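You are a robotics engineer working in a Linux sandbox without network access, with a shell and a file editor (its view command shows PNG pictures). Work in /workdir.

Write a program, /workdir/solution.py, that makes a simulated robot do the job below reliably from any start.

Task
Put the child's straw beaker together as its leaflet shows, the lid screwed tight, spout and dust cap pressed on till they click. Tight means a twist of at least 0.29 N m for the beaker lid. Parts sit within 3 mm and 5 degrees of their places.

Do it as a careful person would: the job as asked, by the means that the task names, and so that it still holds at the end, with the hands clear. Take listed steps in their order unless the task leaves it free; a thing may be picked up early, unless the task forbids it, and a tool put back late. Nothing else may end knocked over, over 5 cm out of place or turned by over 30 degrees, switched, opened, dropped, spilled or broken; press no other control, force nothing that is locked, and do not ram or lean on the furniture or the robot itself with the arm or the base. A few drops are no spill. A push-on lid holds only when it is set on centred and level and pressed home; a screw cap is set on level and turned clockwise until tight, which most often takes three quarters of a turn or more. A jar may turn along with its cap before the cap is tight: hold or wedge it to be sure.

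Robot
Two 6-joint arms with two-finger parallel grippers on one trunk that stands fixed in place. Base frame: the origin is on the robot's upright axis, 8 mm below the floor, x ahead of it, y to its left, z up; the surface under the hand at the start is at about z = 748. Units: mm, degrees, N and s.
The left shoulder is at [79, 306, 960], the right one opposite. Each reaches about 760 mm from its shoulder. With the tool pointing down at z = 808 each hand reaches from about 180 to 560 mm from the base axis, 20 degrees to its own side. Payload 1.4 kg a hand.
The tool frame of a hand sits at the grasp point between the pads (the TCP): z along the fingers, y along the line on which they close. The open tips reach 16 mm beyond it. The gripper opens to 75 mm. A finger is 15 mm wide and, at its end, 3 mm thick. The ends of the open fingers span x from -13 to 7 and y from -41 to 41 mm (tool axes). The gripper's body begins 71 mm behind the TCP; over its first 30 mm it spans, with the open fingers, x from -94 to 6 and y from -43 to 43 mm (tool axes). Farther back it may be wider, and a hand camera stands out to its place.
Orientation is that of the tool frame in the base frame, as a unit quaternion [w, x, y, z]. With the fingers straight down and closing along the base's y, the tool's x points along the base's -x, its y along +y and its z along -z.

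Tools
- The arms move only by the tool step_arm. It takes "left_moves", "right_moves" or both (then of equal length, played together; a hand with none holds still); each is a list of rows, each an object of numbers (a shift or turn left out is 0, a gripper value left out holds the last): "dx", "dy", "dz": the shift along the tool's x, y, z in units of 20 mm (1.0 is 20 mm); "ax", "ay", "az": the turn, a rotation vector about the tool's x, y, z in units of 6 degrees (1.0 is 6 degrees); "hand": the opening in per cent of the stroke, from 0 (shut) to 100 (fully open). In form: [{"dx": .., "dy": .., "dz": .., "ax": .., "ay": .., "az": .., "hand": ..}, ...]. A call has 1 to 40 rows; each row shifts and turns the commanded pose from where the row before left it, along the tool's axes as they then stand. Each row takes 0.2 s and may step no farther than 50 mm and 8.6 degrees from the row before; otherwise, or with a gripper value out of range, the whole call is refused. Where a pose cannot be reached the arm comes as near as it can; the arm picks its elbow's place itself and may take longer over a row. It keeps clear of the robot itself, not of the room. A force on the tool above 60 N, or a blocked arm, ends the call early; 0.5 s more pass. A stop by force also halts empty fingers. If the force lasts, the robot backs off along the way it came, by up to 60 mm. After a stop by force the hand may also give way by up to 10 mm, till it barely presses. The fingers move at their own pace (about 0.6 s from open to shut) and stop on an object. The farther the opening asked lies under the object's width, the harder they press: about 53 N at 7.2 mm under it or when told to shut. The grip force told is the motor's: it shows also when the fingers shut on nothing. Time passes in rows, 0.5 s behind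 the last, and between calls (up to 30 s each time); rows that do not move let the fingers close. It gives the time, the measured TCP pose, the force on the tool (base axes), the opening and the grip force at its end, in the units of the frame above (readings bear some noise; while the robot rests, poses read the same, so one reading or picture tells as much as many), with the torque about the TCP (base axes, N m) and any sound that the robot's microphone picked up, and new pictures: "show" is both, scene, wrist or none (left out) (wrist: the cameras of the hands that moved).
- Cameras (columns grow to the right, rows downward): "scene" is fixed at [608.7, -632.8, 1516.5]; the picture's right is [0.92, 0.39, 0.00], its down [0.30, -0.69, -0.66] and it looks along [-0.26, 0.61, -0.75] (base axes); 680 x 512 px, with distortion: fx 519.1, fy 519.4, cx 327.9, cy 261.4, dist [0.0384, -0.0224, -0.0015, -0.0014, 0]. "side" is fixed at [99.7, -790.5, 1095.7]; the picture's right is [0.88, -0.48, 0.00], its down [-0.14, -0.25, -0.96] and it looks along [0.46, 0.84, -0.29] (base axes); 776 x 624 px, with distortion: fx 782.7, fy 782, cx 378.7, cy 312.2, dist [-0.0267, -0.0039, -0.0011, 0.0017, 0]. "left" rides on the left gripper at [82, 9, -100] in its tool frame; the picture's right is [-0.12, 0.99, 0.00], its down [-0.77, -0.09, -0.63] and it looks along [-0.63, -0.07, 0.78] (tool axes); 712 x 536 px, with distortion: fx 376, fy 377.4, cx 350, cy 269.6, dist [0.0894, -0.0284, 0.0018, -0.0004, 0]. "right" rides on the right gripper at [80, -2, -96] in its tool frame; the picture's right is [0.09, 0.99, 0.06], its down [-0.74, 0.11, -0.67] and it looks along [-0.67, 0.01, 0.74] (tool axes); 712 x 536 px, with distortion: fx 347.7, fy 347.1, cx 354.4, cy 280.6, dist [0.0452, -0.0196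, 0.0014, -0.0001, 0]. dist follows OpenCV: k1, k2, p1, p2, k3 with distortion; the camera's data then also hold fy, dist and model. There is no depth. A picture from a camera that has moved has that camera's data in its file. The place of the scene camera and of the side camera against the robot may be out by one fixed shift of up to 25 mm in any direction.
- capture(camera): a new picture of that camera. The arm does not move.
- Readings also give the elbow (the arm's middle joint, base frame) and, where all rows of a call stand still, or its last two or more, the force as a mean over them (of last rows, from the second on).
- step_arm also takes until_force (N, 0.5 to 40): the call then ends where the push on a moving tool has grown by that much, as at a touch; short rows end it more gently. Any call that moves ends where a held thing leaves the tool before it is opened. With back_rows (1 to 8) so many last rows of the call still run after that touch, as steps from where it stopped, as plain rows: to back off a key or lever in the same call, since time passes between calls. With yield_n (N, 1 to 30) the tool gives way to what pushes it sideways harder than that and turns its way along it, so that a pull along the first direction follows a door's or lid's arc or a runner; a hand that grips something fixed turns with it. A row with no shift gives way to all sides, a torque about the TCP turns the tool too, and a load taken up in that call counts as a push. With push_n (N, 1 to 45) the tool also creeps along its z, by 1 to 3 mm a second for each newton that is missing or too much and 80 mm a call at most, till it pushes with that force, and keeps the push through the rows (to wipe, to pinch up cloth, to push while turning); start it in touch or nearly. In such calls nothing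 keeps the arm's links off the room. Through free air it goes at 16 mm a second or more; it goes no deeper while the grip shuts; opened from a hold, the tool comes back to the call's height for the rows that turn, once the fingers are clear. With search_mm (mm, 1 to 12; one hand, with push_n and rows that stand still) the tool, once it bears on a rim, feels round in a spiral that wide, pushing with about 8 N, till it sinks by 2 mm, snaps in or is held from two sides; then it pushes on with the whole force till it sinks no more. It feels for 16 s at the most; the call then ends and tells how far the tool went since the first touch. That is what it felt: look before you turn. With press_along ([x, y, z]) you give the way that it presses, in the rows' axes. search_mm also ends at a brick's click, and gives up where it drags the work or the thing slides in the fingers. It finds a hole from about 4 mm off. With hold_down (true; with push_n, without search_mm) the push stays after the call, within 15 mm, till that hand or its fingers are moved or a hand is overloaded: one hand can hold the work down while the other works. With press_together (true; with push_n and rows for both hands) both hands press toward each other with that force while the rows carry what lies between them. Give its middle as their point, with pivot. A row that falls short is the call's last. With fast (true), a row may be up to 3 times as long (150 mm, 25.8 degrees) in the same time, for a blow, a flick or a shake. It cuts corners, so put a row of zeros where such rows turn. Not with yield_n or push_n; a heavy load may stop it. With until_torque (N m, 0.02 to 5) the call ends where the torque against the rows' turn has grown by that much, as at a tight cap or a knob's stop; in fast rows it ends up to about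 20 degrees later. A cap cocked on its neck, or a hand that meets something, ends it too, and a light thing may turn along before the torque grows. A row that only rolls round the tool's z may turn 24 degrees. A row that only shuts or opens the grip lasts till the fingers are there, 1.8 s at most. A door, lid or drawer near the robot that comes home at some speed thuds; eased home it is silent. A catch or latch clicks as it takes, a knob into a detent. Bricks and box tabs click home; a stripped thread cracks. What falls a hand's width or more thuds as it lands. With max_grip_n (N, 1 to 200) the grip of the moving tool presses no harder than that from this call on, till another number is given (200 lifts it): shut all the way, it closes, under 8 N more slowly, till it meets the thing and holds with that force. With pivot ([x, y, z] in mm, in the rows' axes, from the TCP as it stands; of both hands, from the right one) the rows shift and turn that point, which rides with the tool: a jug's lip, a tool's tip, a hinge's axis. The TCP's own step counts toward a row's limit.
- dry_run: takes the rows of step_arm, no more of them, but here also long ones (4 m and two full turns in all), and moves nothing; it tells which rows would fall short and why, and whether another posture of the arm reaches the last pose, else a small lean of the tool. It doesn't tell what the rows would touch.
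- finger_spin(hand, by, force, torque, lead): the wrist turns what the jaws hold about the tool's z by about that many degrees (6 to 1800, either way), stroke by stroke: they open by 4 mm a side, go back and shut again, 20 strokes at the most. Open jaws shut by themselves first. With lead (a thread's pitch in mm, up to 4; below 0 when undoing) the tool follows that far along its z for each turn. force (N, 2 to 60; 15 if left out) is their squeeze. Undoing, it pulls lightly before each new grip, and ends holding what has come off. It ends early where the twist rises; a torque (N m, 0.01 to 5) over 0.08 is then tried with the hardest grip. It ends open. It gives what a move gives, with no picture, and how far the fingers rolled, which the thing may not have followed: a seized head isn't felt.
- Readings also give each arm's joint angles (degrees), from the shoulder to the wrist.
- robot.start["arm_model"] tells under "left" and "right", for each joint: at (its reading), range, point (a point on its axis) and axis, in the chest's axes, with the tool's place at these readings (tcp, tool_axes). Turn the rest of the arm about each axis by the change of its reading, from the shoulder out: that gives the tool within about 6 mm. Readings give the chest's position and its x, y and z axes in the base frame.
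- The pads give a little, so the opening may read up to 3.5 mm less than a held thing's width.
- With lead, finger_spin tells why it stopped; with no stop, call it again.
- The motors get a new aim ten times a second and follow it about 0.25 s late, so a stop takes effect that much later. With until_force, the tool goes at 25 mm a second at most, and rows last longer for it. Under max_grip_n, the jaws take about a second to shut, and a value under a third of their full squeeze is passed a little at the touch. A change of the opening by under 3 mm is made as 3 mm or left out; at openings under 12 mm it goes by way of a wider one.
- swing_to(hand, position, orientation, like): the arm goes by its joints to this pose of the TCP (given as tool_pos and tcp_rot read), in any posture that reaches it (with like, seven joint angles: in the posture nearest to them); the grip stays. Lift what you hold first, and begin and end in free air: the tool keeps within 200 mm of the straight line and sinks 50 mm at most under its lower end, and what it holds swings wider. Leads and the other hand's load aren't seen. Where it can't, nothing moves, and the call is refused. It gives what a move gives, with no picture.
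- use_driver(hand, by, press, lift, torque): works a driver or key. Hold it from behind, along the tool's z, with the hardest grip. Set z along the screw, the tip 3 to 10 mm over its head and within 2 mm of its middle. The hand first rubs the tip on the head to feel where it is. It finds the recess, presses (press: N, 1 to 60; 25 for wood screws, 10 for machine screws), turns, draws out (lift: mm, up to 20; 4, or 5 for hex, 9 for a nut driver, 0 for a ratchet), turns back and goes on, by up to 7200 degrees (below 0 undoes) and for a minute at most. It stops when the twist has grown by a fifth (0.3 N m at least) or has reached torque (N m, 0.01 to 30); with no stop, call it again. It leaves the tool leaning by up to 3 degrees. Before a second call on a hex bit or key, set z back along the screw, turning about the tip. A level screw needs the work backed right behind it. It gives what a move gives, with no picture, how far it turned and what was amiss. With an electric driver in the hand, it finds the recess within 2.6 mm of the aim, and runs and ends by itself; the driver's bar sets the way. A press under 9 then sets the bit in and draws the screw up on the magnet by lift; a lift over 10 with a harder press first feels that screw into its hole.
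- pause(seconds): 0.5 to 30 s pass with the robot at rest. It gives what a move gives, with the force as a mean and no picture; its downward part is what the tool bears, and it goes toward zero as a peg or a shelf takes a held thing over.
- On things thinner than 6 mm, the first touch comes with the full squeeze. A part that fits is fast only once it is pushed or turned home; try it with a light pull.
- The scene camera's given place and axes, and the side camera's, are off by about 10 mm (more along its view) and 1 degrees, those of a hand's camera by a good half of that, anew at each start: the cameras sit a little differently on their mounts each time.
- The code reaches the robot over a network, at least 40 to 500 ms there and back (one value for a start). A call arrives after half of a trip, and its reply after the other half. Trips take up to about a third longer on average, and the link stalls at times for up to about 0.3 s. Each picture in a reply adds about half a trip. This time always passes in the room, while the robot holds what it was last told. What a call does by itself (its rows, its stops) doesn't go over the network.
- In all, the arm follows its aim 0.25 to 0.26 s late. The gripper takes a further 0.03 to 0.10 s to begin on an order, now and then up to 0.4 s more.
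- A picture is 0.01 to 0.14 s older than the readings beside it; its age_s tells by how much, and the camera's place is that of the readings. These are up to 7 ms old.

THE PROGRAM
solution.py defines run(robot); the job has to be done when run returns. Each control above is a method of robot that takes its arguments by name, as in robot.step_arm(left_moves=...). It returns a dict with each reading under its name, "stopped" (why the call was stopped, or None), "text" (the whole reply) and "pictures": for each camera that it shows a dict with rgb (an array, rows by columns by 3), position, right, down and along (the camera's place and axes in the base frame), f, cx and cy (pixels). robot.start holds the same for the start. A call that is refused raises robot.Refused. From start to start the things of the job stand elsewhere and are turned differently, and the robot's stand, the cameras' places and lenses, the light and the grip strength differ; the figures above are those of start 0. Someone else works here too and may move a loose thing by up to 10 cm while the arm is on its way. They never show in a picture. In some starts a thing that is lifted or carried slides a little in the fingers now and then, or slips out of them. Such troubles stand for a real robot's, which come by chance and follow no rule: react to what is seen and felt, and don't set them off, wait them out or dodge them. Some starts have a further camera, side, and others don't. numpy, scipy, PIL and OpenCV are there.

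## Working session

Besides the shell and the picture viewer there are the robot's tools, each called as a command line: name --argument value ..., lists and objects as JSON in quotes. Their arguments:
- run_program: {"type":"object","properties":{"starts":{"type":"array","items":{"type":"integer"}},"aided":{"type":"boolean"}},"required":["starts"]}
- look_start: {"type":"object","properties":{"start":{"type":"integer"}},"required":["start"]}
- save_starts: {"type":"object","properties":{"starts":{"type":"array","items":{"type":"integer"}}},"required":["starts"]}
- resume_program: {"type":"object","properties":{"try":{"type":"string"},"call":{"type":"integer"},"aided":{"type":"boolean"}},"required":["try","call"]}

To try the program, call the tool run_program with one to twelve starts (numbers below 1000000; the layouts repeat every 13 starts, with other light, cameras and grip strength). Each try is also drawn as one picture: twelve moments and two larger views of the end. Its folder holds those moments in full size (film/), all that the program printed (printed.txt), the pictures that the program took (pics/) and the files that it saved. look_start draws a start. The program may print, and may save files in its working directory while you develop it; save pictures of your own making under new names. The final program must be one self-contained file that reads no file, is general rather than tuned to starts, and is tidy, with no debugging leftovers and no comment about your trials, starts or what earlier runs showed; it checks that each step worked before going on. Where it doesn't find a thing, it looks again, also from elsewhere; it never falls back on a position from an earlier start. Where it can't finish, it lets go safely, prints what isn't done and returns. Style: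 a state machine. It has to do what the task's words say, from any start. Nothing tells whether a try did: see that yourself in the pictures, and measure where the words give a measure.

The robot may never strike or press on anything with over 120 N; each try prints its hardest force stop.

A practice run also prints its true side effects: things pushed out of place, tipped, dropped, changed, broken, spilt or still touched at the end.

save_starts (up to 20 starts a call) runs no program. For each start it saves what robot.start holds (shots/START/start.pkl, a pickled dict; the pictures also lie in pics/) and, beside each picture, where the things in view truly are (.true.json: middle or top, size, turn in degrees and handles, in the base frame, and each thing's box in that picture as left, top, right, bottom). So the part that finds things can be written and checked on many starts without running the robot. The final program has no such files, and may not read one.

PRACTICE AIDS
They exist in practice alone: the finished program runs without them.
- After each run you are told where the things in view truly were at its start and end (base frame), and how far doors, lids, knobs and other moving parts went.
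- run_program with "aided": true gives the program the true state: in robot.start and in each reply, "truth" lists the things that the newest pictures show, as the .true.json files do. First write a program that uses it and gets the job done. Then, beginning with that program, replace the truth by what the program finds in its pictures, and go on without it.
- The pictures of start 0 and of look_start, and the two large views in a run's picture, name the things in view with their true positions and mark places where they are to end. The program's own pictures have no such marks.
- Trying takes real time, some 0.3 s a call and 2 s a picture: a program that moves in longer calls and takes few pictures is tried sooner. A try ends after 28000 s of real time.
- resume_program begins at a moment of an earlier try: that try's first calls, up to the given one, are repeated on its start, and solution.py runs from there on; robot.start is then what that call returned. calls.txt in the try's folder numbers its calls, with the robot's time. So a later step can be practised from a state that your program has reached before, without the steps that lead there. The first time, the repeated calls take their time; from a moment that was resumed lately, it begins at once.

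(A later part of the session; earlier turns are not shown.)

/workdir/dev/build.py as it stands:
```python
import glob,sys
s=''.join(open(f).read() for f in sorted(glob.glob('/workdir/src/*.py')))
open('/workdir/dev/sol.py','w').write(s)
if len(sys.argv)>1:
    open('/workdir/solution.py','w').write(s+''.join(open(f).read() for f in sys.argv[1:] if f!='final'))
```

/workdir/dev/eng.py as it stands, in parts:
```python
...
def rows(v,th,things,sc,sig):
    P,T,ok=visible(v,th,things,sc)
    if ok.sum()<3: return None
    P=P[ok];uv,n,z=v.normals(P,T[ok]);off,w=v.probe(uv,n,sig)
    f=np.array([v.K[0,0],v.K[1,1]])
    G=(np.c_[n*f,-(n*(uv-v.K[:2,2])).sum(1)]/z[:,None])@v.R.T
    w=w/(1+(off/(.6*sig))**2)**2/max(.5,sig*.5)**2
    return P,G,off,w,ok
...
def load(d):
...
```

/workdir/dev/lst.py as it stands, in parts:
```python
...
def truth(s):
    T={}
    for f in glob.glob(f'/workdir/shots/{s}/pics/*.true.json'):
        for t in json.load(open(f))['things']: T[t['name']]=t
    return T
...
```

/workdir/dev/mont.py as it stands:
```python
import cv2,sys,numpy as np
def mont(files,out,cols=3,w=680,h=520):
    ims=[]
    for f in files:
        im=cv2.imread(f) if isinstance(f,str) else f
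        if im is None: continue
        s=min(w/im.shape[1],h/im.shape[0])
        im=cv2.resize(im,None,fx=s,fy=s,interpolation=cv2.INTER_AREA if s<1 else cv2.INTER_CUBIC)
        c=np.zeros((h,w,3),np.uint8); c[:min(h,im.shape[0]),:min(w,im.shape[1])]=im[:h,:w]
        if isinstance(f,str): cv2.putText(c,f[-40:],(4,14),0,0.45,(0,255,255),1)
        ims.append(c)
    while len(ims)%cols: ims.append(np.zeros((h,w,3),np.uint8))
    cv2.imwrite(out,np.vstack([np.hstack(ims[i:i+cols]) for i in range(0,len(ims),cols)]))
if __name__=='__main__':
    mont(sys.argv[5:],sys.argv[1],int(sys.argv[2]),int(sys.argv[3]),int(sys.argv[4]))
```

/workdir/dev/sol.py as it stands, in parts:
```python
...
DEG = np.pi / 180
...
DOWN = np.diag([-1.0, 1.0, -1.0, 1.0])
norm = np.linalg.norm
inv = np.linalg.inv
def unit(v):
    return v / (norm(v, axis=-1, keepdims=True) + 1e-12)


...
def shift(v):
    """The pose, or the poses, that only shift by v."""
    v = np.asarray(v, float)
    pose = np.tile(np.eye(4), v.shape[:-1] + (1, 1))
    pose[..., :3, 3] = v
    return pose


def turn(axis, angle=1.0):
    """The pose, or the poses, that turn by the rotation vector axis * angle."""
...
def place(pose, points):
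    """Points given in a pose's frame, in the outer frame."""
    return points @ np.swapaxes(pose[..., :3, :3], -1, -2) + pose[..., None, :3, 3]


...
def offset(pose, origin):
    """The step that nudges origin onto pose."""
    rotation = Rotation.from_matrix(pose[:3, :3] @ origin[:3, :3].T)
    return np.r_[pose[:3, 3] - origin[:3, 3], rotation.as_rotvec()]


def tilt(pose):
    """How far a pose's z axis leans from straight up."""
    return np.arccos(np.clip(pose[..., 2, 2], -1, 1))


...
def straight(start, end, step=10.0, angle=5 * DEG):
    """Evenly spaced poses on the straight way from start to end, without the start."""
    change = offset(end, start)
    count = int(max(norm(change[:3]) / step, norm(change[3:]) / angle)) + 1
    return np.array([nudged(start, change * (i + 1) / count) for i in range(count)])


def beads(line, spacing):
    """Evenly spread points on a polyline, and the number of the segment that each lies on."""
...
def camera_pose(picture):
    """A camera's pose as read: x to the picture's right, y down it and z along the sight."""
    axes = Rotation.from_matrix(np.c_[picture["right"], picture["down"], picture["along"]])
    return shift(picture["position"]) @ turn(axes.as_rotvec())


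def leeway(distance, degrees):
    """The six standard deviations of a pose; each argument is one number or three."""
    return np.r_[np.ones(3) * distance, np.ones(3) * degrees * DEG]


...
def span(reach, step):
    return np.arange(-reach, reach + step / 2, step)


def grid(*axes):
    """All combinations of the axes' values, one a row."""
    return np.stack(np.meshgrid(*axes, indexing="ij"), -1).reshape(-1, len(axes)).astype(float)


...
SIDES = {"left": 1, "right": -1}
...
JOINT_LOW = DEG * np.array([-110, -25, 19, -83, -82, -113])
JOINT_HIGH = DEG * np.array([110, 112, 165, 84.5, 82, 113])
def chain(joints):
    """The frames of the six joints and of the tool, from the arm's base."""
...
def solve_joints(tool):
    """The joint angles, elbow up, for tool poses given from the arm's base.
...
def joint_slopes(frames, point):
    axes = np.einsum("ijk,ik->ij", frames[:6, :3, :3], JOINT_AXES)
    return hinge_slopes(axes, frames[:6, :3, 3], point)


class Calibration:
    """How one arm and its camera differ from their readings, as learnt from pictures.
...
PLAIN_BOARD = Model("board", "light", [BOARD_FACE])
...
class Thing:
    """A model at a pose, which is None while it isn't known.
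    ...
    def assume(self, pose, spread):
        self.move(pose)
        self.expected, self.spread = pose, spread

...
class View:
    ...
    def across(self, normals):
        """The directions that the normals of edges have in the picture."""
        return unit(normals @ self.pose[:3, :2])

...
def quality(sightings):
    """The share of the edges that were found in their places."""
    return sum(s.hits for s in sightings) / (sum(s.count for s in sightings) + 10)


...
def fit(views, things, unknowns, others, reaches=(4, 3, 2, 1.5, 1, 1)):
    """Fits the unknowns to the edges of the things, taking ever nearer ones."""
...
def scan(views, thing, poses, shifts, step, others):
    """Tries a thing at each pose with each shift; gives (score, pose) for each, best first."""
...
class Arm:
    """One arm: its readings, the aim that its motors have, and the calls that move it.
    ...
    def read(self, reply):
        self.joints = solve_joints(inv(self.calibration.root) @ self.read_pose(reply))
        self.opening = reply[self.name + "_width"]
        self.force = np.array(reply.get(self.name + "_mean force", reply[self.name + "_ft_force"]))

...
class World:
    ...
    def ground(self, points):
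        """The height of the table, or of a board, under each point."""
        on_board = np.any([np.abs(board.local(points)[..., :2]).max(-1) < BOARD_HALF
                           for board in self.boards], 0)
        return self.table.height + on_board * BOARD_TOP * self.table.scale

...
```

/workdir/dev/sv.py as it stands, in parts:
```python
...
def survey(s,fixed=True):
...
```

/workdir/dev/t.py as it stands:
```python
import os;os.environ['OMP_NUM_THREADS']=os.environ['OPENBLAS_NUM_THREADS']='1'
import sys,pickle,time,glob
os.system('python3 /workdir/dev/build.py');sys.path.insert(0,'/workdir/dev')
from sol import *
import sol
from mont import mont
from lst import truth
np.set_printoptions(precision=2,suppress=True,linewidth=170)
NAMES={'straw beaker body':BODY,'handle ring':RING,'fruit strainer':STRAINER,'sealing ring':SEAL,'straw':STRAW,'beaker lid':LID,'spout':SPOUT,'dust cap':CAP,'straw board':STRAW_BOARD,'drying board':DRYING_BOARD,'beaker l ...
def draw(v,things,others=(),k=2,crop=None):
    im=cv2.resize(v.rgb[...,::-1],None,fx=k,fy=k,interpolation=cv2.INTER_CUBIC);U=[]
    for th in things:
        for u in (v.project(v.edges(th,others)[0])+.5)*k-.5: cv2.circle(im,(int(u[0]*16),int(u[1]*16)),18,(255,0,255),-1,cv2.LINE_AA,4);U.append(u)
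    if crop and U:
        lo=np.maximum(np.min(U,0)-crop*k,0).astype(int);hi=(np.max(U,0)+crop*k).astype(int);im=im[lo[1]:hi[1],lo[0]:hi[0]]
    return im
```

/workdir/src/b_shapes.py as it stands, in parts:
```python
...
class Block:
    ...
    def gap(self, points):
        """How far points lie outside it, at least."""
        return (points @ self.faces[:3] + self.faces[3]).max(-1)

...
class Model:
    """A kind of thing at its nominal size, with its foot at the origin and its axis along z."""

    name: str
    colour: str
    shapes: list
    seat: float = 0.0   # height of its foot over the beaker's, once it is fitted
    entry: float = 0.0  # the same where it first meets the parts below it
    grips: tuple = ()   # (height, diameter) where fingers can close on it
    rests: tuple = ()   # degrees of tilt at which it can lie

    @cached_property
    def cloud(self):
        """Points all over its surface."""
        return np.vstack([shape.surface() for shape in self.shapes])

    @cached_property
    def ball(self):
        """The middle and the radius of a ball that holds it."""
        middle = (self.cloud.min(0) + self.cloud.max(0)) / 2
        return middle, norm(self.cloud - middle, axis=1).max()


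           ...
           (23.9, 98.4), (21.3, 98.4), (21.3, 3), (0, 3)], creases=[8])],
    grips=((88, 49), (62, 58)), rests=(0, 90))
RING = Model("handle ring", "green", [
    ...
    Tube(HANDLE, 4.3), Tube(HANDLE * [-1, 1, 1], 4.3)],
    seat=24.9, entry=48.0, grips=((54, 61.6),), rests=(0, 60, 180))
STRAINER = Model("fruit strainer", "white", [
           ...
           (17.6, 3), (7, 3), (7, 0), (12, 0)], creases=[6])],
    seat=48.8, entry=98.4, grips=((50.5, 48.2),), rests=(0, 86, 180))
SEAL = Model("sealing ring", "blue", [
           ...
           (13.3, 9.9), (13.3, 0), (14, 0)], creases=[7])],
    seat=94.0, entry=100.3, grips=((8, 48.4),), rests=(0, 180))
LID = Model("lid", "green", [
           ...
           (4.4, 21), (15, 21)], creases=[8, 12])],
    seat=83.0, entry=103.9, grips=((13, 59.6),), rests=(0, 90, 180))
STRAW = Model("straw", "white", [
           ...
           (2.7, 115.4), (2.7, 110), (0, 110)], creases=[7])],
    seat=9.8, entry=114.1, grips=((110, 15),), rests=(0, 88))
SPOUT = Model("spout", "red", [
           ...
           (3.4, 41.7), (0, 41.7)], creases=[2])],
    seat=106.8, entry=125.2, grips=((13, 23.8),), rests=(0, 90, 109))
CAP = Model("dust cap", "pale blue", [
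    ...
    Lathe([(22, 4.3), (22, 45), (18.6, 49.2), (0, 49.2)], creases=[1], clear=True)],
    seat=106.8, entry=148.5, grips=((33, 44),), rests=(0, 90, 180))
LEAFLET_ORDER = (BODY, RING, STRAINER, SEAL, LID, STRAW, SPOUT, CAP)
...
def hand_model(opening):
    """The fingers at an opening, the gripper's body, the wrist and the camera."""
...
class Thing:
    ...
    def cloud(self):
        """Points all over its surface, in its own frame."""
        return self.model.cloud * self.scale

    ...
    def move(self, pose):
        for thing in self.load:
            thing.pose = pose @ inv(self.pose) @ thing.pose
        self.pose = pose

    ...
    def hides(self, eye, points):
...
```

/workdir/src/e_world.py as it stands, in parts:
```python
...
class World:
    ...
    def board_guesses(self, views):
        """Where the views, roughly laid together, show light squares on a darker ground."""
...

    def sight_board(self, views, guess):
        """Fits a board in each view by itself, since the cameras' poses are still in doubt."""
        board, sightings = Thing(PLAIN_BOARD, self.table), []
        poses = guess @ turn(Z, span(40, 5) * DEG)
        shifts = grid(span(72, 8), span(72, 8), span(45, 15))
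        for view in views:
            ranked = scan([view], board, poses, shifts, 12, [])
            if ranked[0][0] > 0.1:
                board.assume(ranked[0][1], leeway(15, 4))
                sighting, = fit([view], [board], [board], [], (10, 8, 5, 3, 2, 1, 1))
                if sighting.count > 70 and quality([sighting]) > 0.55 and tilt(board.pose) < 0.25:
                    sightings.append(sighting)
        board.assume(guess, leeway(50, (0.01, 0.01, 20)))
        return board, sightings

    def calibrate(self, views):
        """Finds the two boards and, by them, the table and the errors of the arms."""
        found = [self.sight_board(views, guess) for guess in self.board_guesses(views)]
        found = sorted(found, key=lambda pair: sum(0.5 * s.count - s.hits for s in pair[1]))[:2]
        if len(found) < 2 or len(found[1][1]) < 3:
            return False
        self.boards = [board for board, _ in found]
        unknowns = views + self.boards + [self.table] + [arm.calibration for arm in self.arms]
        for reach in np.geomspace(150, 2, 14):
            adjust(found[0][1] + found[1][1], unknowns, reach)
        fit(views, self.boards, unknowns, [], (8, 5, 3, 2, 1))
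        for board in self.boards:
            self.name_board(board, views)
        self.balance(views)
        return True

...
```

View /workdir/v/a.png

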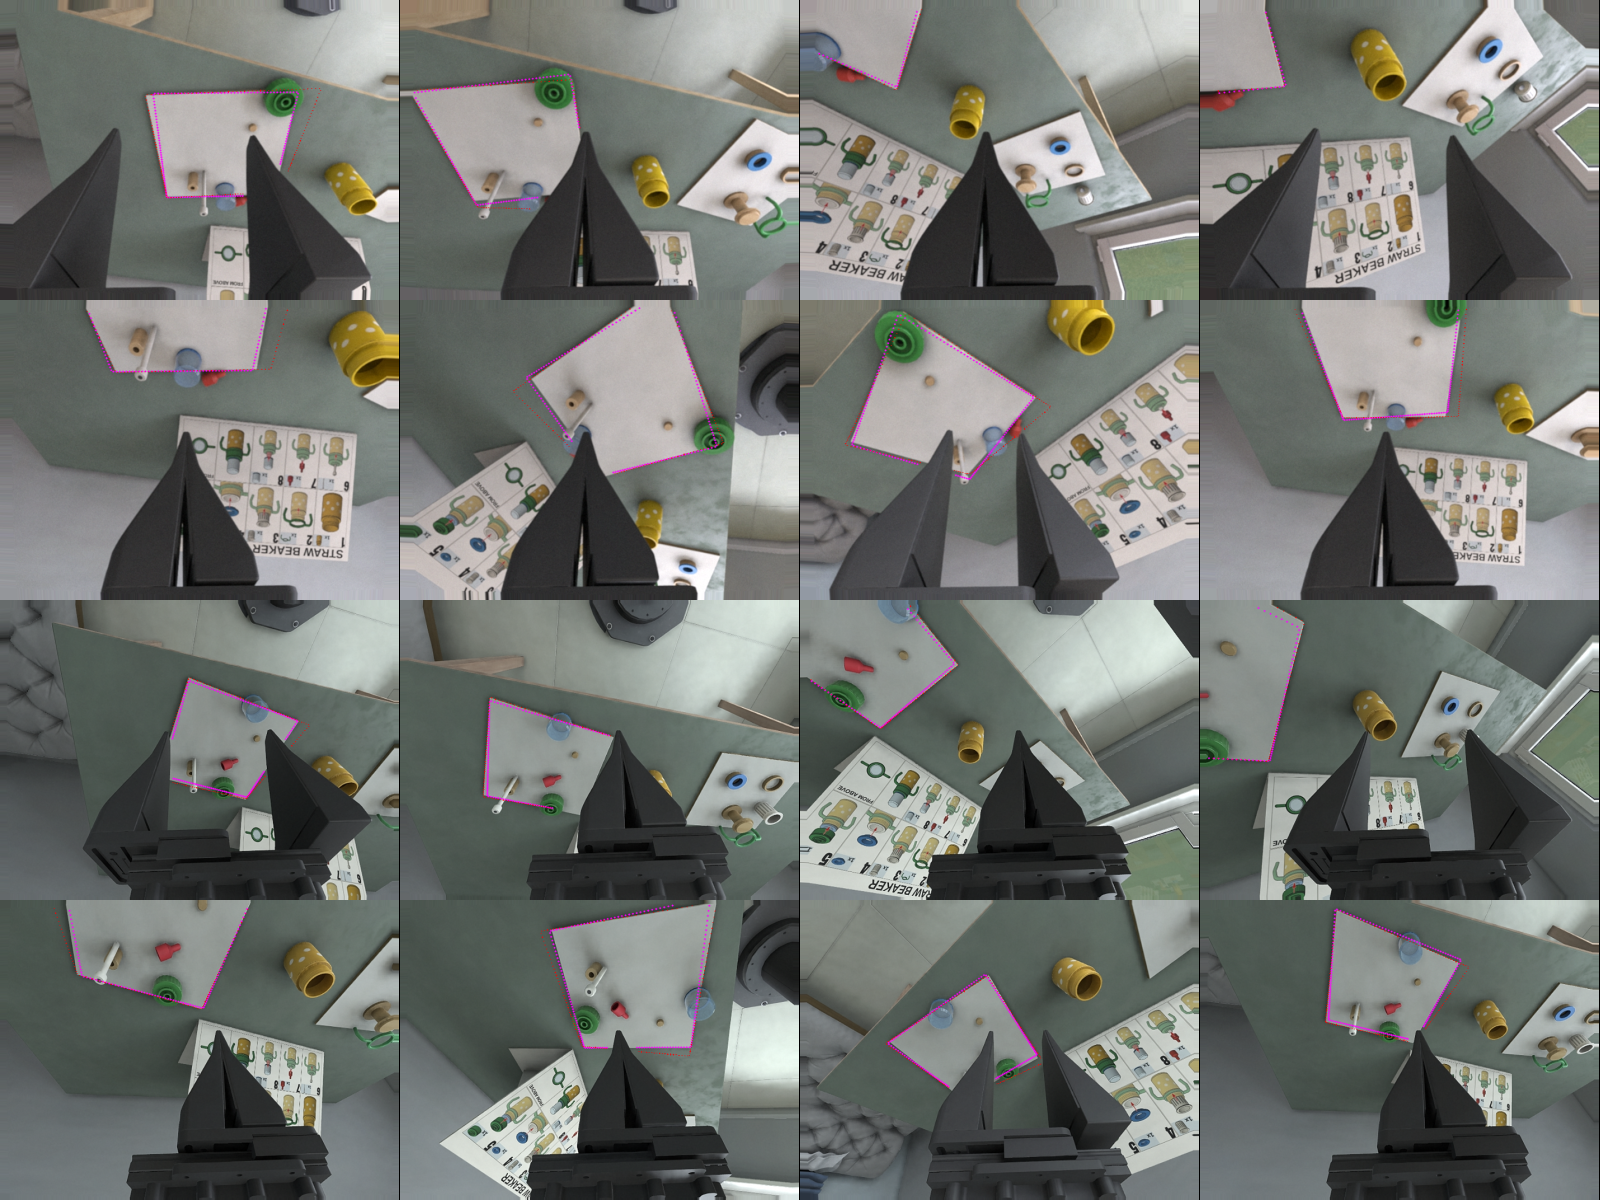

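```bash
cd /workdir && python3 - <<'E'
p='src/e_world.py';s=open(p).read()
a=s.index("    def sight_board");b=s.index("        unknowns = views + self.boards")
s=s[:a]+'''    def sight_board(self, views, guess):
        """Fits a board in each view by itself, since the cameras' poses are still in doubt."""
        board, sightings, merit = Thing(PLAIN_BOARD), [], 0.0
        poses = guess @ turn(Z, span(40, 5) * DEG)
        shifts = grid(span(72, 8), span(72, 8), span(60, 15))
        for view in views:
            score, pose = scan([view], board, poses, shifts, 12, [])[0]
            if score > 0.15:
                board.assume(pose, leeway(15, 4))
                sighting, = fit([view], [board], [board], [], (10, 8, 5, 3, 2, 1, 1))
                if sighting.count > 70 and quality([sighting]) > 0.55 and tilt(board.pose) < 0.25:
                    sightings.append(sighting)
                    merit += score * sighting.hits
        board.table = self.table
        board.assume(guess, leeway(50, (0.01, 0.01, 20)))
        return merit, board, sightings

    def calibrate(self, views):
        """Finds the two boards and, by them, the table and the errors of the arms."""
        found = [self.sight_board(views, guess) for guess in self.board_guesses(views)]
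        found = [result[1:] for result in sorted(found, key=lambda result: -result[0])[:2]]
        if len(found) < 2 or len(found[1][1]) < 3:
            return False
        self.boards = [board for board, _ in found]
'''+s[b:]
s=s.replace("span(40, 5) * DEG)\n        shifts = grid(span(72","span(25, 5) * DEG)\n        shifts = grid(span(72")
open(p,'w').write(s)
E
cat > dev/x.py <<'E'
from sv import *
for s in sys.argv[1:]:
  w,V=survey(s);T=truth(s)
  G=w.board_guesses(V)
  for g in G:
    m,b,S=w.sight_board(V,g)
    print(s,g[:2,3],len(S),round(m))
E
(python3 dev/x.py 3 5 0 2 4 6 > /tmp/a.txt 2>&1 & sleep 2; python3 dev/x.py 7 8 9 11 12 14 > /tmp/b.txt 2>&1; wait; cat /tmp/a.txt /tmp/b.txt | paste - - - -); (python3 dev/sv.py 3 5 2 9 > /tmp/a.txt 2>&1 & sleep 2; python3 dev/sv.py 4 8 11 14 > /tmp/b.txt 2>&1; wait; cat /tmp/a.txt /tmp/b.txt | grep -v views)
```

```text
3 [ 484. -328.] 11 489	3 [500. 192.] 14 996	3 [852.  16.] 3 79	3 [ 188. -136.] 0 0
5 [ 548. -288.] 11 657	5 [500. 224.] 15 865	5 [828.  64.] 3 112	5 [ 852. -160.] 0 0
0 [ 452. -336.] 11 661	0 [524. 184.] 14 756	0 [ 844. -120.] 1 17	0 [ 804. -304.] 5 159
2 [ 524. -352.] 11 629	2 [556. 136.] 12 609	2 [228. 712.] 0 0	2 [ 180. -448.] 4 82
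4 [ 468. -376.] 11 588	4 [604. 136.] 12 793	4 [852. -96.] 6 173	4 [412. 712.] 0 0
6 [ 444. -336.] 11 783	6 [484. 184.] 14 804	6 [788. -88.] 3 48	6 [ 756. -272.] 2 82
7 [ 484. -128.] 13 772	7 [420. 344.] 10 703	7 [ 180. -144.] 2 55	7 [780. 232.] 2 51
8 [ 556. -176.] 13 689	8 [420. 304.] 10 757	8 [772. 272.] 3 111	8 [180. -16.] 0 0
9 [428. -24.] 14 648	9 [348. 448.] 9 476	9 [708. 328.] 5 109	9 [ 340. -592.] 0 0
11 [ 484. -352.] 12 731	11 [516. 136.] 16 920	11 [820. -64.] 6 139	11 [ 180. -136.] 2 48
12 [ 484. -328.] 11 881	12 [532. 152.] 14 956	12 [844.  24.] 4 131	12 [ 196. -152.] 1 24
14 [ 476. -192.] 13 1058	14 [436. 304.] 10 531	14 [780. 120.] 4 112	14 [ 180. -312.] 2 42
start 3 [0.87 0.82] True scale 0.963 0.958 z 735.2 735.0 [array([ 4.3, -2.1]), array([ 2.2, -3.1])]
  leaflet 0.71 [811.   -94.73 734.95] None
   beaker 0.77 [ 3.1 -3.4  2.6  0.1]   lid 0.77 [-0.8  0.5 -1.   0.8]   sealing 0.78 [ 0.7  0.6 -0.8  3.3]   spout 0.73 [ 0.7  0.  -1.8 -0.7]   handle 0.73 [ 1.6  0.9 -0.5  0.1]   dust 0.6 [ 0.1 -0.8 -1.8  0.3]   fruit 0.78 [ 1.7  1.7 -0.6  0.4]   straw 0.66 [-0.6  0.  -0.8  0.1]  t [23.  3. 28.]
start 5 [0.83 0.86] True scale 1.054 1.05 z 742.8 741.0 [array([1. , 1.2]), array([ 549.3, -276. ])]
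  leaflet 0.75 [819.22 -43.19 741.6 ] None
   beaker 0.81 [0.3 0.8 2.1 0.2]   lid 0.83 [-0.2  0.9  0.   0.3]   sealing 0.84 [0.7 0.3 0.6 0.4]   spout 0.87 [-0.3  0.4  0.3  0.1]   handle 0.75 [ 0.8  0.   0.3 -0.5]   dust 0.64 [0.  1.  0.3 0.2]   fruit 0.73 [-0.1  0.5  0.8  0.4]   straw 0.73 [0.3 0.6 0.  0.1]  t [24.  3. 33.]
start 2 [0.8  0.88] True scale 0.978 0.973 z 740.0 739.0 [array([-6.9, -2.1]), array([-5.1, -0.4])]
  leaflet 0.64 [782.26 -20.91 739.66] None
   beaker 0.79 [-6.5 -1.4  2.5  0.1]   lid 0.73 [-1.  -0.7 -0.9  0.3]   sealing 0.86 [1.  0.1 0.  0.9]   spout 0.83 [ 0.4 -1.  -0.6  1.3]   handle 0.77 [ 2.8  1.1 -0.1 -0.5]   dust 0.62 [-0.8 -0.8 -0.2  0.1]   fruit 0.76 [ 0.5  1.3 -0.3  0.6]   straw 0.77 [-0.2 -1.3  0.2 -0.1]  t [17.  3. 36.]
start 9 [0.85 0.84] True scale 1.053 1.05 z 739.7 736.0 [array([-3.8, -2.6]), array([-2.3, -2. ])]
  leaflet 0.68 [691.21 257.31 740.48] None
   beaker 0.8 [-2.9 -2.5  4.   0. ]   lid 0.81 [-0.6 -0.5  0.   0.1]   sealing 0.77 [0.5 0.2 1.1 2. ]   spout 0.82 [-2.5  0.2 -0.2  0.1]   handle 0.62 [ 0.5  0.3  1.4 -0.2]   dust 0.52 [0.2 0.2 2.1 0.5]   fruit 0.77 [-2.  -1.   0.2  0.7]   straw 0.8 [-1.4 -0.5  0.4  0.1]  t [21.  3. 38.]
start 4 [0.84 0.83] True scale 0.938 0.935 z 742.8 741.0 [array([598.1, 129.8]), array([-5.1,  0.8])]
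  leaflet 0.69 [ 819.32 -161.35  741.4 ] None
   beaker 0.84 [-4.6  0.6  2.4  0.2]   lid 0.83 [ 0.3 -0.3 -1.1  0.4]   sealing 0.82 [0.3 0.8 0.  2. ]   spout 0.87 [-0.6 -0.1 -0.5  0.5]   handle 0.74 [ 0.7  0.6  0.3 -0.1]   dust 0.62 [-1.1  0.4 -0.5  0.4]   fruit 0.75 [-0.4  0.7 -0.7  0.9]   straw 0.8 [-0.8 -0.3  0.3 -0.1]  t [21.  3. 30.]
start 8 [0.85 0.8 ] True scale 0.936 0.931 z 750.0 749.0 [array([-4.9,  0.3]), array([-5. , -1.8])]
  leaflet 0.67 [748.61 171.77 749.19] None
   beaker 0.83 [-5.  -0.3  2.6  0.3]   lid 0.78 [ 0.1 -1.1 -0.8  0. ]   sealing 0.81 [-0.5  0.1 -0.1  0.3]   spout 0.84 [-1.2 -1.7 -0.4  0. ]   handle 0.71 [ 0.3  0.9 -0.6 -0.4]   dust 0.59 [ 0.   1.2 -0.4  0.3]   fruit 0.74 [-0.1 -1.7 -0.8  0.1]   straw 0.75 [ 0.8 -1.1 -1.   0.1]  t [21.  3. 33.]
start 11 [0.87 0.83] True scale 0.972 0.965 z 735.2 733.0 [array([-9.5,  5.6]), array([-6.2,  3.4])]
  leaflet 0.73 [ 772.63 -152.03  732.62] None
   beaker 0.84 [-8.1  4.7  3.5  0.2]   lid 0.84 [ 2.1 -1.6 -0.9  0.4]   sealing 0.83 [-0.9 -0.2  0.2  2.2]   spout 0.88 [ 1.9 -0.5 -0.5 -1.9]   handle 0.77 [-1.5  1.1  0.1 -0.7]   dust 0.62 [ 0.9 -1.1  0.2  0.2]   fruit 0.76 [-1.8  0.5  0.1  0.6]   straw 0.74 [ 2.2 -1.2  0.  -0.1]  t [21.  5. 38.]
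start 14 [0.85 0.82] True scale 1.052 1.05 z 735.1 732.0 [array([-1.2, -2.9]), array([ 2.4, -2.7])]
  leaflet 0.74 [778.87  14.64 734.17] None
   beaker 0.87 [ 0.9 -3.   3.5  0.2]   lid 0.84 [-2.6  0.6  0.   0.4]   sealing 0.83 [ 1.3  0.4 -0.2  1.2]   spout 0.83 [-3.2  0.4  0.   1.1]   handle 0.7 [ 1.5 -0.1 -0.4 -0.4]   dust 0.61 [-2.3  1.  -1.   0.1]   fruit 0.75 [ 1.   0.3 -0.5  0.8]   straw 0.77 [-1.9  0.   0.4  0. ]  t [21.  3. 33.]
```

```bash
cd /workdir && df -h . | tail -1; du -sh runs; ls runs | tr '\n' ' '; ls runs/005_start0 runs/005_start0/pics | head -24; head -5 runs/005_start0/calls.txt; cat dev/e4.py; cat dev/lst.py
```

```text
/dev/vda        252G  3.6G   78G   5% /
1.4G	runs
002_start7 003_start0 003_start7 004_start10 004_start3 004_start7 004_start9 005_start0 005_start11 005_start12 005_start14 005_start2 005_start3 005_start4 005_start5 005_start6 005_start7 005_start8 005_start9 006_start3 007_start0 007_start11 008_start0 008_start11 runs/005_start0:
calls.txt
film
film.png
pics
printed.txt
solution.py
survey.pkl

runs/005_start0/pics:
000_left.json
000_left.png
000_right.json
000_right.png
000_scene.json
000_scene.png
000_side.json
000_side.png
003_left.json
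003_left.png
007_left.json
007_left.png
011_left.json
011_left.png
1 1.0 s step_arm
2 2.7 s step_arm
3 3.9 s step_arm
4 5.8 s step_arm
5 10.1 s step_arm
import pickle
def camera_pose(picture):
    axes = Rotation.from_matrix(np.c_[picture["right"], picture["down"], picture["along"]])
    return shift(picture["position"]) @ turn(axes.as_rotvec())
def run(robot):
    a=Arm(robot,'right');F=[]
    T0=shift([470,-250,930])@turn(Y,-10*DEG)@DOWN
    q0=a.calibration.joints(T0);a.go(q0);a.send([q0])
    def rec(k,r,x=0): F.append((k,x,a.aim,a.joints,a.force))
    S=a.FRICTION*np.array([1,1,-1,1,1,1])
    def dith(q,hi,lo,n,S=S): return a.send([q+x*S for x in np.linspace(hi,lo,n)*(-1)**np.arange(n)]+[q])
    for j in range(5):
        for A in np.arange(1.2,4.1,.4):
            rec(-1,dith(q0,3,1,12))
            for rep in range(2): rec(j,a.send([q0+np.eye(6)[j]*A*a.FRICTION[j],q0]),A)
    rng=np.random.default_rng(0)
    for mode,(hi,lo,n,s) in enumerate([(3,1,8,S),(3,1,16,S),(3,1,28,S),(3,1,16,S*[1,1,1,-1,1,1]),(4,1,16,S)]):
      for k in range(10):
        q=a.calibration.joints(shift(rng.normal(0,2,3))@T0)
        rec(10+mode,dith(q,hi,lo,n,s))
    for k in range(6):
        rec(-1,dith(q0,3,1,12))
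        rec(20,a.send([q0+np.eye(6)[1]*x*DEG for x in np.linspace(.5,1.8,6)]))
    pickle.dump(F,open('f.pkl','wb'))
import json,glob,sys,os,pickle
def truth(s):
    T={}
    for f in glob.glob(f'/workdir/shots/{s}/pics/*.true.json'):
        for t in json.load(open(f))['things']: T[t['name']]=t
    return T
if __name__=='__main__':
  for s in sorted(int(x) for x in os.listdir('shots')):
    if len(sys.argv)>1 and s<int(sys.argv[1]): continue
    try: d=pickle.load(open(f'shots/{s}/start.pkl','rb'))
    except: continue
    print('start',s,d['left_tool_pos'],d['right_tool_pos'],{k:(v['position'].tolist(),v['rgb'].shape[:2],v['f']) for k,v in d['pictures'].items() if k in('scene','side')})
    for n,t in truth(s).items(): print('   ',n.ljust(18),t['centre'],t['size'],t['yaw'],t['tilt'],t['foot_top_z'],{k:v for k,v in t.items() if k not in('name','centre','size','yaw','tilt','foot_top_z','box')})
```

```bash
cd /workdir && cat > dev/x.py <<'E'
from t import *
A=[];B=[]
for s in (0,2,3,4,5,6,7,8,9,11,12,14):
    st,L,fx,F=pickle.load(open(f'/workdir/runs/005_start{s}/survey.pkl','rb'))
    class R: start=st
    arms={n:Arm(R,n) for n in SIDES};a_=[];b_=[]
    for n,r,sense,aim in L:
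        a=arms[n];a.read(r);fr=chain(a.joints);J=joint_slopes(fr,fr[6,:3,3])
        a_.append(aim-a.joints);b_.append(J.T@np.r_[a.force/1000,r[n+'_moment']])
    A+=a_;B+=b_
A=np.array(A);B=np.array(B)
for j in range(6): print(j,np.polyfit(A[:,j],B[:,j],1),np.corrcoef(A[:,j],B[:,j])[0,1],A[:,j].std()/DEG,B[:,j].std())
print(L[3][1]['text'])
E
python3 dev/x.py
```

```text
0 [-27.86  -0.  ] -0.7579728107096804 0.2738371513805878 0.17565952211493072
1 [4.32 0.13] 0.23769815042417383 0.6054601964385496 0.1921841410356772
2 [-47.02  -0.12] -0.789093895682643 0.4816434068968653 0.5009102754146675
3 [-5.55  0.03] -0.11078301961737756 0.40376708192690747 0.353324657394678
4 [-5.42  0.  ] -0.5481846225450793 0.43995902478413207 0.07592177960474429
5 [-0.75 -0.  ] -0.12939813237322678 0.4045820550232873 0.04098771731128286
time: 24.5
left_tool_pos: [422.0, 170.6, 983.4]
left_tcp_rot: [0.072, 0.103, 0.966, -0.225]
left_ft_force: [-1.2, -0.2, -0.9]
left_mean force: [-1.53, 0.13, -0.76]
left_moment: [0.04, 0.03, 0.0]
left_width: 74.8
left_grip_force: 0.0
left_joint angles: [9.0, 24.3, 0.0, 76.8, 68.5, 64.6, -0.8]
left_elbow: [187.1, 280.0, 1201.0]
right_tool_pos: [254.5, -95.2, 1006.7]
right_tcp_rot: [-0.002, -0.001, 1.0, 0.005]
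right_ft_force: [0.4, 0.4, -0.5]
right_mean force: [0.43, 0.09, 0.02]
right_moment: [-0.05, 0.02, -0.01]
right_width: 75.0
right_grip_force: 0.1
right_joint angles: [40.4, 9.2, 0.0, 88.6, 81.9, 89.4, 40.3]
right_elbow: [106.9, -260.0, 1220.9]
left joints allow a turn about the tool's z of: [120.0, -120.0]
chest position: [0.1, 0.1, 960.0]
chest axes: [[1.0, 0.0, 0.0], [0.0, 1.0, 0.0], [0.0, 0.0, 1.0]]
```

```bash
cd /workdir && cat > src/d_arm.py <<'E'
# ------------------------------------------------------------------------------------------------
# Arms
# ------------------------------------------------------------------------------------------------

STROKE = 75.0
ROW_KEYS, ROW_UNITS = ("dx", "dy", "dz", "ax", "ay", "az"), leeway(20, 6)
SHOULDER = np.eye(6)[1]


class Setback(Exception):
    """A step didn't work out. The job looks again and goes on from what it sees."""


class Arm:
    """One arm: its readings, the aim of its motors, what it holds and the calls that move it.

    grip is the held thing's pose in the tool's frame, sense the way that each joint last moved.
    """

    FRICTION = DEG * np.array([.3, .7, .75, .55, .45, .45])

    def __init__(self, robot, name):
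        self.robot, self.name, self.side = robot, name, SIDES[name]
        bracket = inv(self.read_pose(robot.start)) @ camera_pose(robot.start["pictures"][name])
        self.calibration = Calibration(self.side, bracket)
        self.held = self.grip = None
        self.sense = np.zeros(6)
        self.read(robot.start)
        self.aim = self.joints

    def read_pose(self, reply):
        rotation = Rotation.from_quat(np.roll(reply[self.name + "_tcp_rot"], -1))
        return shift(reply[self.name + "_tool_pos"]) @ turn(rotation.as_rotvec())

    def read(self, reply):
        self.joints = solve_joints(inv(self.calibration.root) @ self.read_pose(reply))
        self.opening = reply[self.name + "_width"]
        self.force = np.array(reply.get(self.name + "_mean force", reply[self.name + "_ft_force"]))
        self.moment = np.array(reply[self.name + "_moment"])
        if self.held:
            self.held.move(self.tool @ self.grip)

    @property
    def tool(self):
        return self.calibration.tool(self.joints, self.sense)

    def hand(self):
        return Thing(hand_model(round(self.opening)), pose=self.tool)

    def play(self, rows, **options):
        """Plays rows until they end or the robot stops them, and gives the last reply."""
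        for first in range(0, len(rows), 40):
            reply = self.robot.step_arm(**{self.name + "_moves": rows[first:first + 40]}, **options)
            self.read(reply)
            if reply["stopped"] or "out of reach" in reply["text"]:
                self.aim = self.joints
                raise Setback(f"the {self.name} arm stopped: {reply['stopped'] or 'out of reach'}")
        return reply

    def send(self, aims, **options):
        """Takes the motors' aim through these joint angles, a row for each where that can be."""
        poses = chain(np.vstack([self.aim, aims]))[:, 6]
        poses = np.vstack([poses[:1]] + [straight(start, end, 48, 8.4 * DEG)
                                         for start, end in zip(poses, poses[1:])])
        steps = [offset(step, np.eye(4)) / ROW_UNITS for step in inv(poses[:-1]) @ poses[1:]]
        self.aim = aims[-1]
        return self.play([dict(zip(ROW_KEYS, step.tolist())) for step in steps], **options)

    def follow(self, path):
        """Follows a path of joint angles. A joint trails its aim by its friction, so that leads."""
        lead, aims = self.aim - self.joints, []
        for joints, step in zip(path, np.diff(np.vstack([self.joints, path]), axis=0)):
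            lead = np.clip(lead + 4 * step, -self.FRICTION, self.FRICTION)
            self.sense = np.clip(self.sense + step / (0.15 * DEG), -1, 1)
            aims.append(joints + lead)
        self.send(aims)

    def travel(self, joints):
        """Goes through free air, easing in and out. The aim then lies within the friction."""
        count = int(np.abs(joints - self.joints) @ [1, 1, 0.7, 0.5, 0.5, 0.5] / (5 * DEG)) + 3
        shares = (1 - np.cos(np.linspace(0, np.pi, count + 1)[1:])) / 2
        self.follow(self.joints + shares[:, None] * (joints - self.joints))
        self.aim = self.joints + np.clip(self.aim - self.joints, *np.outer([-1.3, 1.3], self.FRICTION))

    def glide(self, tool, step=5.0):
        """Moves the tool straight to a pose nearby."""
        path = self.calibration.joints(straight(self.tool, tool, step, step * 0.6 * DEG))
        self.follow(path.clip(JOINT_LOW - DEG, JOINT_HIGH + DEG))

    def settle(self, joints, within=0.6, tries=4):
        """Lands on joint angles nearby, with a dying shake that frees the joints from friction."""
        shake = np.outer(np.r_[np.linspace(3, 1, 8) * ([1, -1] * 4), 0],
                         self.FRICTION * [1, 1, -1, 1, 1, 1])
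        point = self.grip if self.held else np.eye(4)
        self.sense = np.zeros(6)
        for attempt in range(tries):
            self.send(joints + shake)
            self.aim = joints + (self.joints - joints) / (1.3 + attempt / 2)
            if norm(offset(chain(joints)[6] @ point, chain(self.joints)[6] @ point)[:3]) < within:
                break

    def dip_angle(self, tool, depth):
        """The turn of the shoulder alone that lowers the tool, or what it holds, by depth."""
        point = (tool @ self.grip if self.held else tool)[:3, 3]
        frames = self.calibration.frames(self.calibration.joints(tool))
        return -SHOULDER * depth / joint_slopes(frames, point)[2, 1]

    def dip(self, depth):
        """Lowers the tool by the shoulder alone: the other joints stay stuck, so it can't stray."""
        change = self.dip_angle(self.tool, depth)
        self.follow(np.linspace(self.joints, self.joints + change, 7)[1:])

    def open(self, opening=STROKE):
        self.held = None
        self.play([{"hand": float(np.clip(100 * opening / STROKE, 0, 100))}])

    def close(self, force):
        self.play([{"hand": 0}, {}, {}], max_grip_n=force)


E
python3 - <<'E'
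p='/workdir/src/b_shapes.py';s=open(p).read()
s=s.replace('''    grips: tuple = ()   # (height, diameter) where fingers can close on it
''','''    drop: float = 0.0   # how far over its seat it is let go, so that the fingers stay clear
    grips: tuple = ()   # (x, height, diameter) of the round places where fingers can close on it
    squeeze: float = 30.0
''')
s=s.replace("grips=((88, 49), (62, 58))","grips=((0, 88, 49), (0, 62, 58))")
s=s.replace("entry=48.0, grips=((54, 61.6),), rests","entry=48.0, drop=3, grips=((0, 54, 61.6), (54.7, 30, 8.6), (-54.7, 30, 8.6)),\n    rests")
s=s.replace("entry=98.4, grips=((50.5, 48.2),)","entry=98.4, drop=11, grips=((0, 51, 48.2),)")
s=s.replace("entry=100.3, grips=((8, 48.4),)","entry=100.3, drop=2, grips=((0, 11.5, 48.4),), squeeze=10")
s=s.replace("entry=103.9, grips=((13, 59.6),)","entry=103.9, drop=6, grips=((0, 13, 59.6),)")
s=s.replace("entry=114.1, grips=((110, 15),)","entry=114.1, drop=7, grips=((0, 110, 15),)")
s=s.replace("entry=125.2, grips=((13, 23.8),)","entry=125.2, drop=4, grips=((0, 14, 23.8),)")
s=s.replace("entry=148.5, grips=((33, 44),)","entry=112.8, drop=2, grips=((0, 33, 44),), squeeze=15")
open(p,'w').write(s)
E
cat > src/f_planning.py <<'E'
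# ------------------------------------------------------------------------------------------------
# Planning
# ------------------------------------------------------------------------------------------------

PAD = np.array([0.0, 0.0, 8.0])  # the point of the tool that is brought to a grip's middle
LINK_RADIUS = 45.0
TRUNK = grid(span(75, 15) + 90, span(390, 15), (840, 870, 900))


def joint_margin(joints):
    return np.minimum(joints - JOINT_LOW, JOINT_HIGH - joints).min(-1)


def strain(joints):
    """A cost that grows toward the ends of the joints' range, and is infinite beyond them."""
    margin = joint_margin(joints) / DEG
    return np.where(margin > 1, 2 * np.maximum(10 - margin, 0), np.inf)


def link_beads(frames):
    return beads([frames[1, :3, 3] + 100 * frames[1, :3, 2], *frames[2:5, :3, 3]], 30.0)[0]


def cheapest(costs, surcharge, limit=150):
    """The least of costs[i] + surcharge(i), and its i. Surcharges are reckoned only as needed."""
    best = np.inf, None
    for i in np.argsort(costs)[:limit]:
        if costs[i] >= best[0]:
            break
        cost = costs[i] + surcharge(i)
        if cost < best[0]:
            best = cost, i
    return best


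def crowding(room, least, ample):
    """A cost for having less than ample room, which is infinite under the least."""
    return np.inf if room < least else 40 * max(0.0, (ample - room) / (ample - least)) ** 2


@dataclass
class Grasp:
    """A way to take a thing: the tool's pose in its frame, and the fingers' openings."""

    tool: np.ndarray
    width: float
    opening: float
    cost: float


def grasps(thing):
    """All ways to close the fingers across one of a thing's round places."""
    found = []
    for rank, (x, height, diameter) in enumerate(np.array(thing.model.grips) * thing.scale):
        for azimuth, pitch in grid(np.arange(0, 360, 10), span(150, 10)) * DEG:
            tool = shift([x, 0, height]) @ turn(Z, azimuth) @ turn(Y, pitch) @ DOWN @ shift(-PAD)
            found.append(Grasp(tool, diameter, min(STROKE, diameter + 22), 25 * min(rank, 1)))
    return found


class Planner:
    """Finds postures and ways for one arm that keep clear of the things and of the other arm.

    The other arm is taken to stand at partner_joints, if they are given.
    """

    def __init__(self, world, arm, ignore=(), partner_joints=None):
        self.world, self.arm, self.calibration = world, arm, arm.calibration
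        ignore = [t for thing in [*ignore, arm.held] if thing for t in [thing] + thing.load]
        self.things = np.vstack([place(thing.pose, thing.cloud) for thing in world.things
                                 if thing not in ignore])
        partner = world.partner(arm)
        frames = partner.calibration.frames(
            partner.joints if partner_joints is None else partner_joints)
        links = link_beads(frames)[:, None] + LINK_RADIUS * unit(grid(*[(-1, 0, 1)] * 3))
        self.robot = np.vstack([TRUNK, links.reshape(-1, 3),
                                place(frames[6], hand_model(round(STROKE)).cloud)])
        self.tree = cKDTree(np.r_[self.things, self.robot])

    @staticmethod
    def hand_gap(tool, opening, points):
        """How near points come to the hand; its bulky parts count as nearer than they are."""
        points = place(inv(tool), points)
        points = points[(np.abs(points + 120 * Z) < [150, 110, 190]).all(1)]
        gaps = [block.gap(points).min(initial=50) for block in hand_model(round(opening)).shapes]
        return min(min(gaps[:4]), min(gaps[4:]) - 5)

    def height_over_ground(self, points):
        return (points[:, 2] - self.world.ground(points)).min()

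    def load_room(self, thing, pose):
        points = np.vstack([place(pose @ inv(thing.pose) @ t.pose, t.cloud[::7])
                            for t in [thing] + thing.load])
        return min(self.tree.query(points, distance_upper_bound=50)[0].min(),
                   self.height_over_ground(points))

    def room(self, joints, opening, loaded=False):
        """The least distance between the arm and anything else, in this posture."""
        frames = self.calibration.frames(joints)
        tool, blocks = frames[6], hand_model(round(opening)).shapes
        rooms = [self.hand_gap(tool, opening, self.things),
                 self.hand_gap(tool, opening, self.robot) - 15,
                 self.tree.query(link_beads(frames))[0].min() - LINK_RADIUS - 10]
        rooms += [self.height_over_ground(place(tool, block.corners)) - 5 * (i > 3)
                  for i, block in enumerate(blocks)]
        if loaded and self.arm.held:
            rooms.append(self.load_room(self.arm.held, tool @ self.arm.grip))
        return min(rooms)

    def is_free(self, start, end, wanted):
        """Whether the way between two postures has room, or near its ends as much as they have."""
        count = int(np.abs(end - start).sum() / (3 * DEG)) + 2
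        rooms = [self.room(joints, self.arm.opening, True) for joints in (start, end)]
        for i in sorted(range(1, count), key=lambda i: -(i & -i)):
            needed = min(wanted, rooms[0] + 1.5 * (i - 2), rooms[1] + 1.5 * (count - i - 2))
            if self.room(start + (end - start) * i / count, self.arm.opening, True) < needed:
                return False
        return True

    def route(self, goal):
        """Postures through which the arm can travel to the goal."""
        start = self.arm.joints
        lifts = [DEG * np.array([0, -lift, bend, 0, 0, 0])
                 for lift in (0, 8, 16, 30, 45) for bend in (0, lift, -lift / 2)][2:]
        lifts = sorted(itertools.product(lifts, lifts), key=lambda pair: np.abs(pair).sum())
        ways = [[start + first, goal + last] for first, last in lifts]
        ways += [[way[0], self.world.home(self.arm), way[1]] for way in ways]
        is_free = cache(lambda *leg: self.is_free(np.array(leg[0]), np.array(leg[1]), leg[2]))
        for wanted, way in itertools.product((22, 10), ways):
            stops = [start, *np.clip(way, JOINT_LOW, JOINT_HIGH), goal]
            stops = list(dict.fromkeys(map(tuple, stops)))
            if all(is_free(*leg, wanted) for leg in zip(stops, stops[1:])):
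                return np.array(stops[1:])
        raise Setback(f"there is no free way for the {self.arm.name} arm")

    def lookout(self, thing, across=None, elevation=35, distance=220):
        """A posture from which the camera sees a thing well, if need be across a direction."""
        options = grid(np.arange(0, 360, 15) * DEG, np.arange(15, 80, 10) * DEG,
                       distance * np.array([0.9, 1, 1.2, 1.5, 2]), np.arange(0, 360, 30) * DEG)
        azimuth, rise, away, roll = options.T
        cameras = (shift(thing.middle) @ turn(Z, azimuth) @ turn(Y, np.pi / 2 + rise)
                   @ shift(-away[:, None] * Z) @ turn(Z, roll) @ turn(X, -10 * DEG))
        joints = self.calibration.joints(cameras @ inv(self.calibration.mount))
        costs = (strain(joints) + np.abs(rise / DEG - elevation) / 2 + np.abs(away - distance) / 4
                 + 2 * np.abs(joints - self.arm.joints).sum(1))
        if across is not None:
            costs += 50 * np.cos(azimuth - np.arctan2(across[1], across[0])) ** 2
        points = place(thing.pose, thing.cloud[::len(thing.cloud) // 40])
        blockers = [other for other in self.world.things if other not in [thing] + thing.load]

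        def surcharge(i):
            eye = cameras[i, :3, 3]
            hand = Thing(hand_model(round(STROKE)), pose=self.calibration.tool(joints[i]))
            hidden = np.any([other.hides(eye, points) for other in blockers + [hand]], 0)
            return 80 * hidden.mean() + crowding(self.room(joints[i], STROKE), 15, 30)

        _, best = cheapest(costs, surcharge, 300)
        return None if best is None else joints[best]


E
echo ok
```

```text
ok
```

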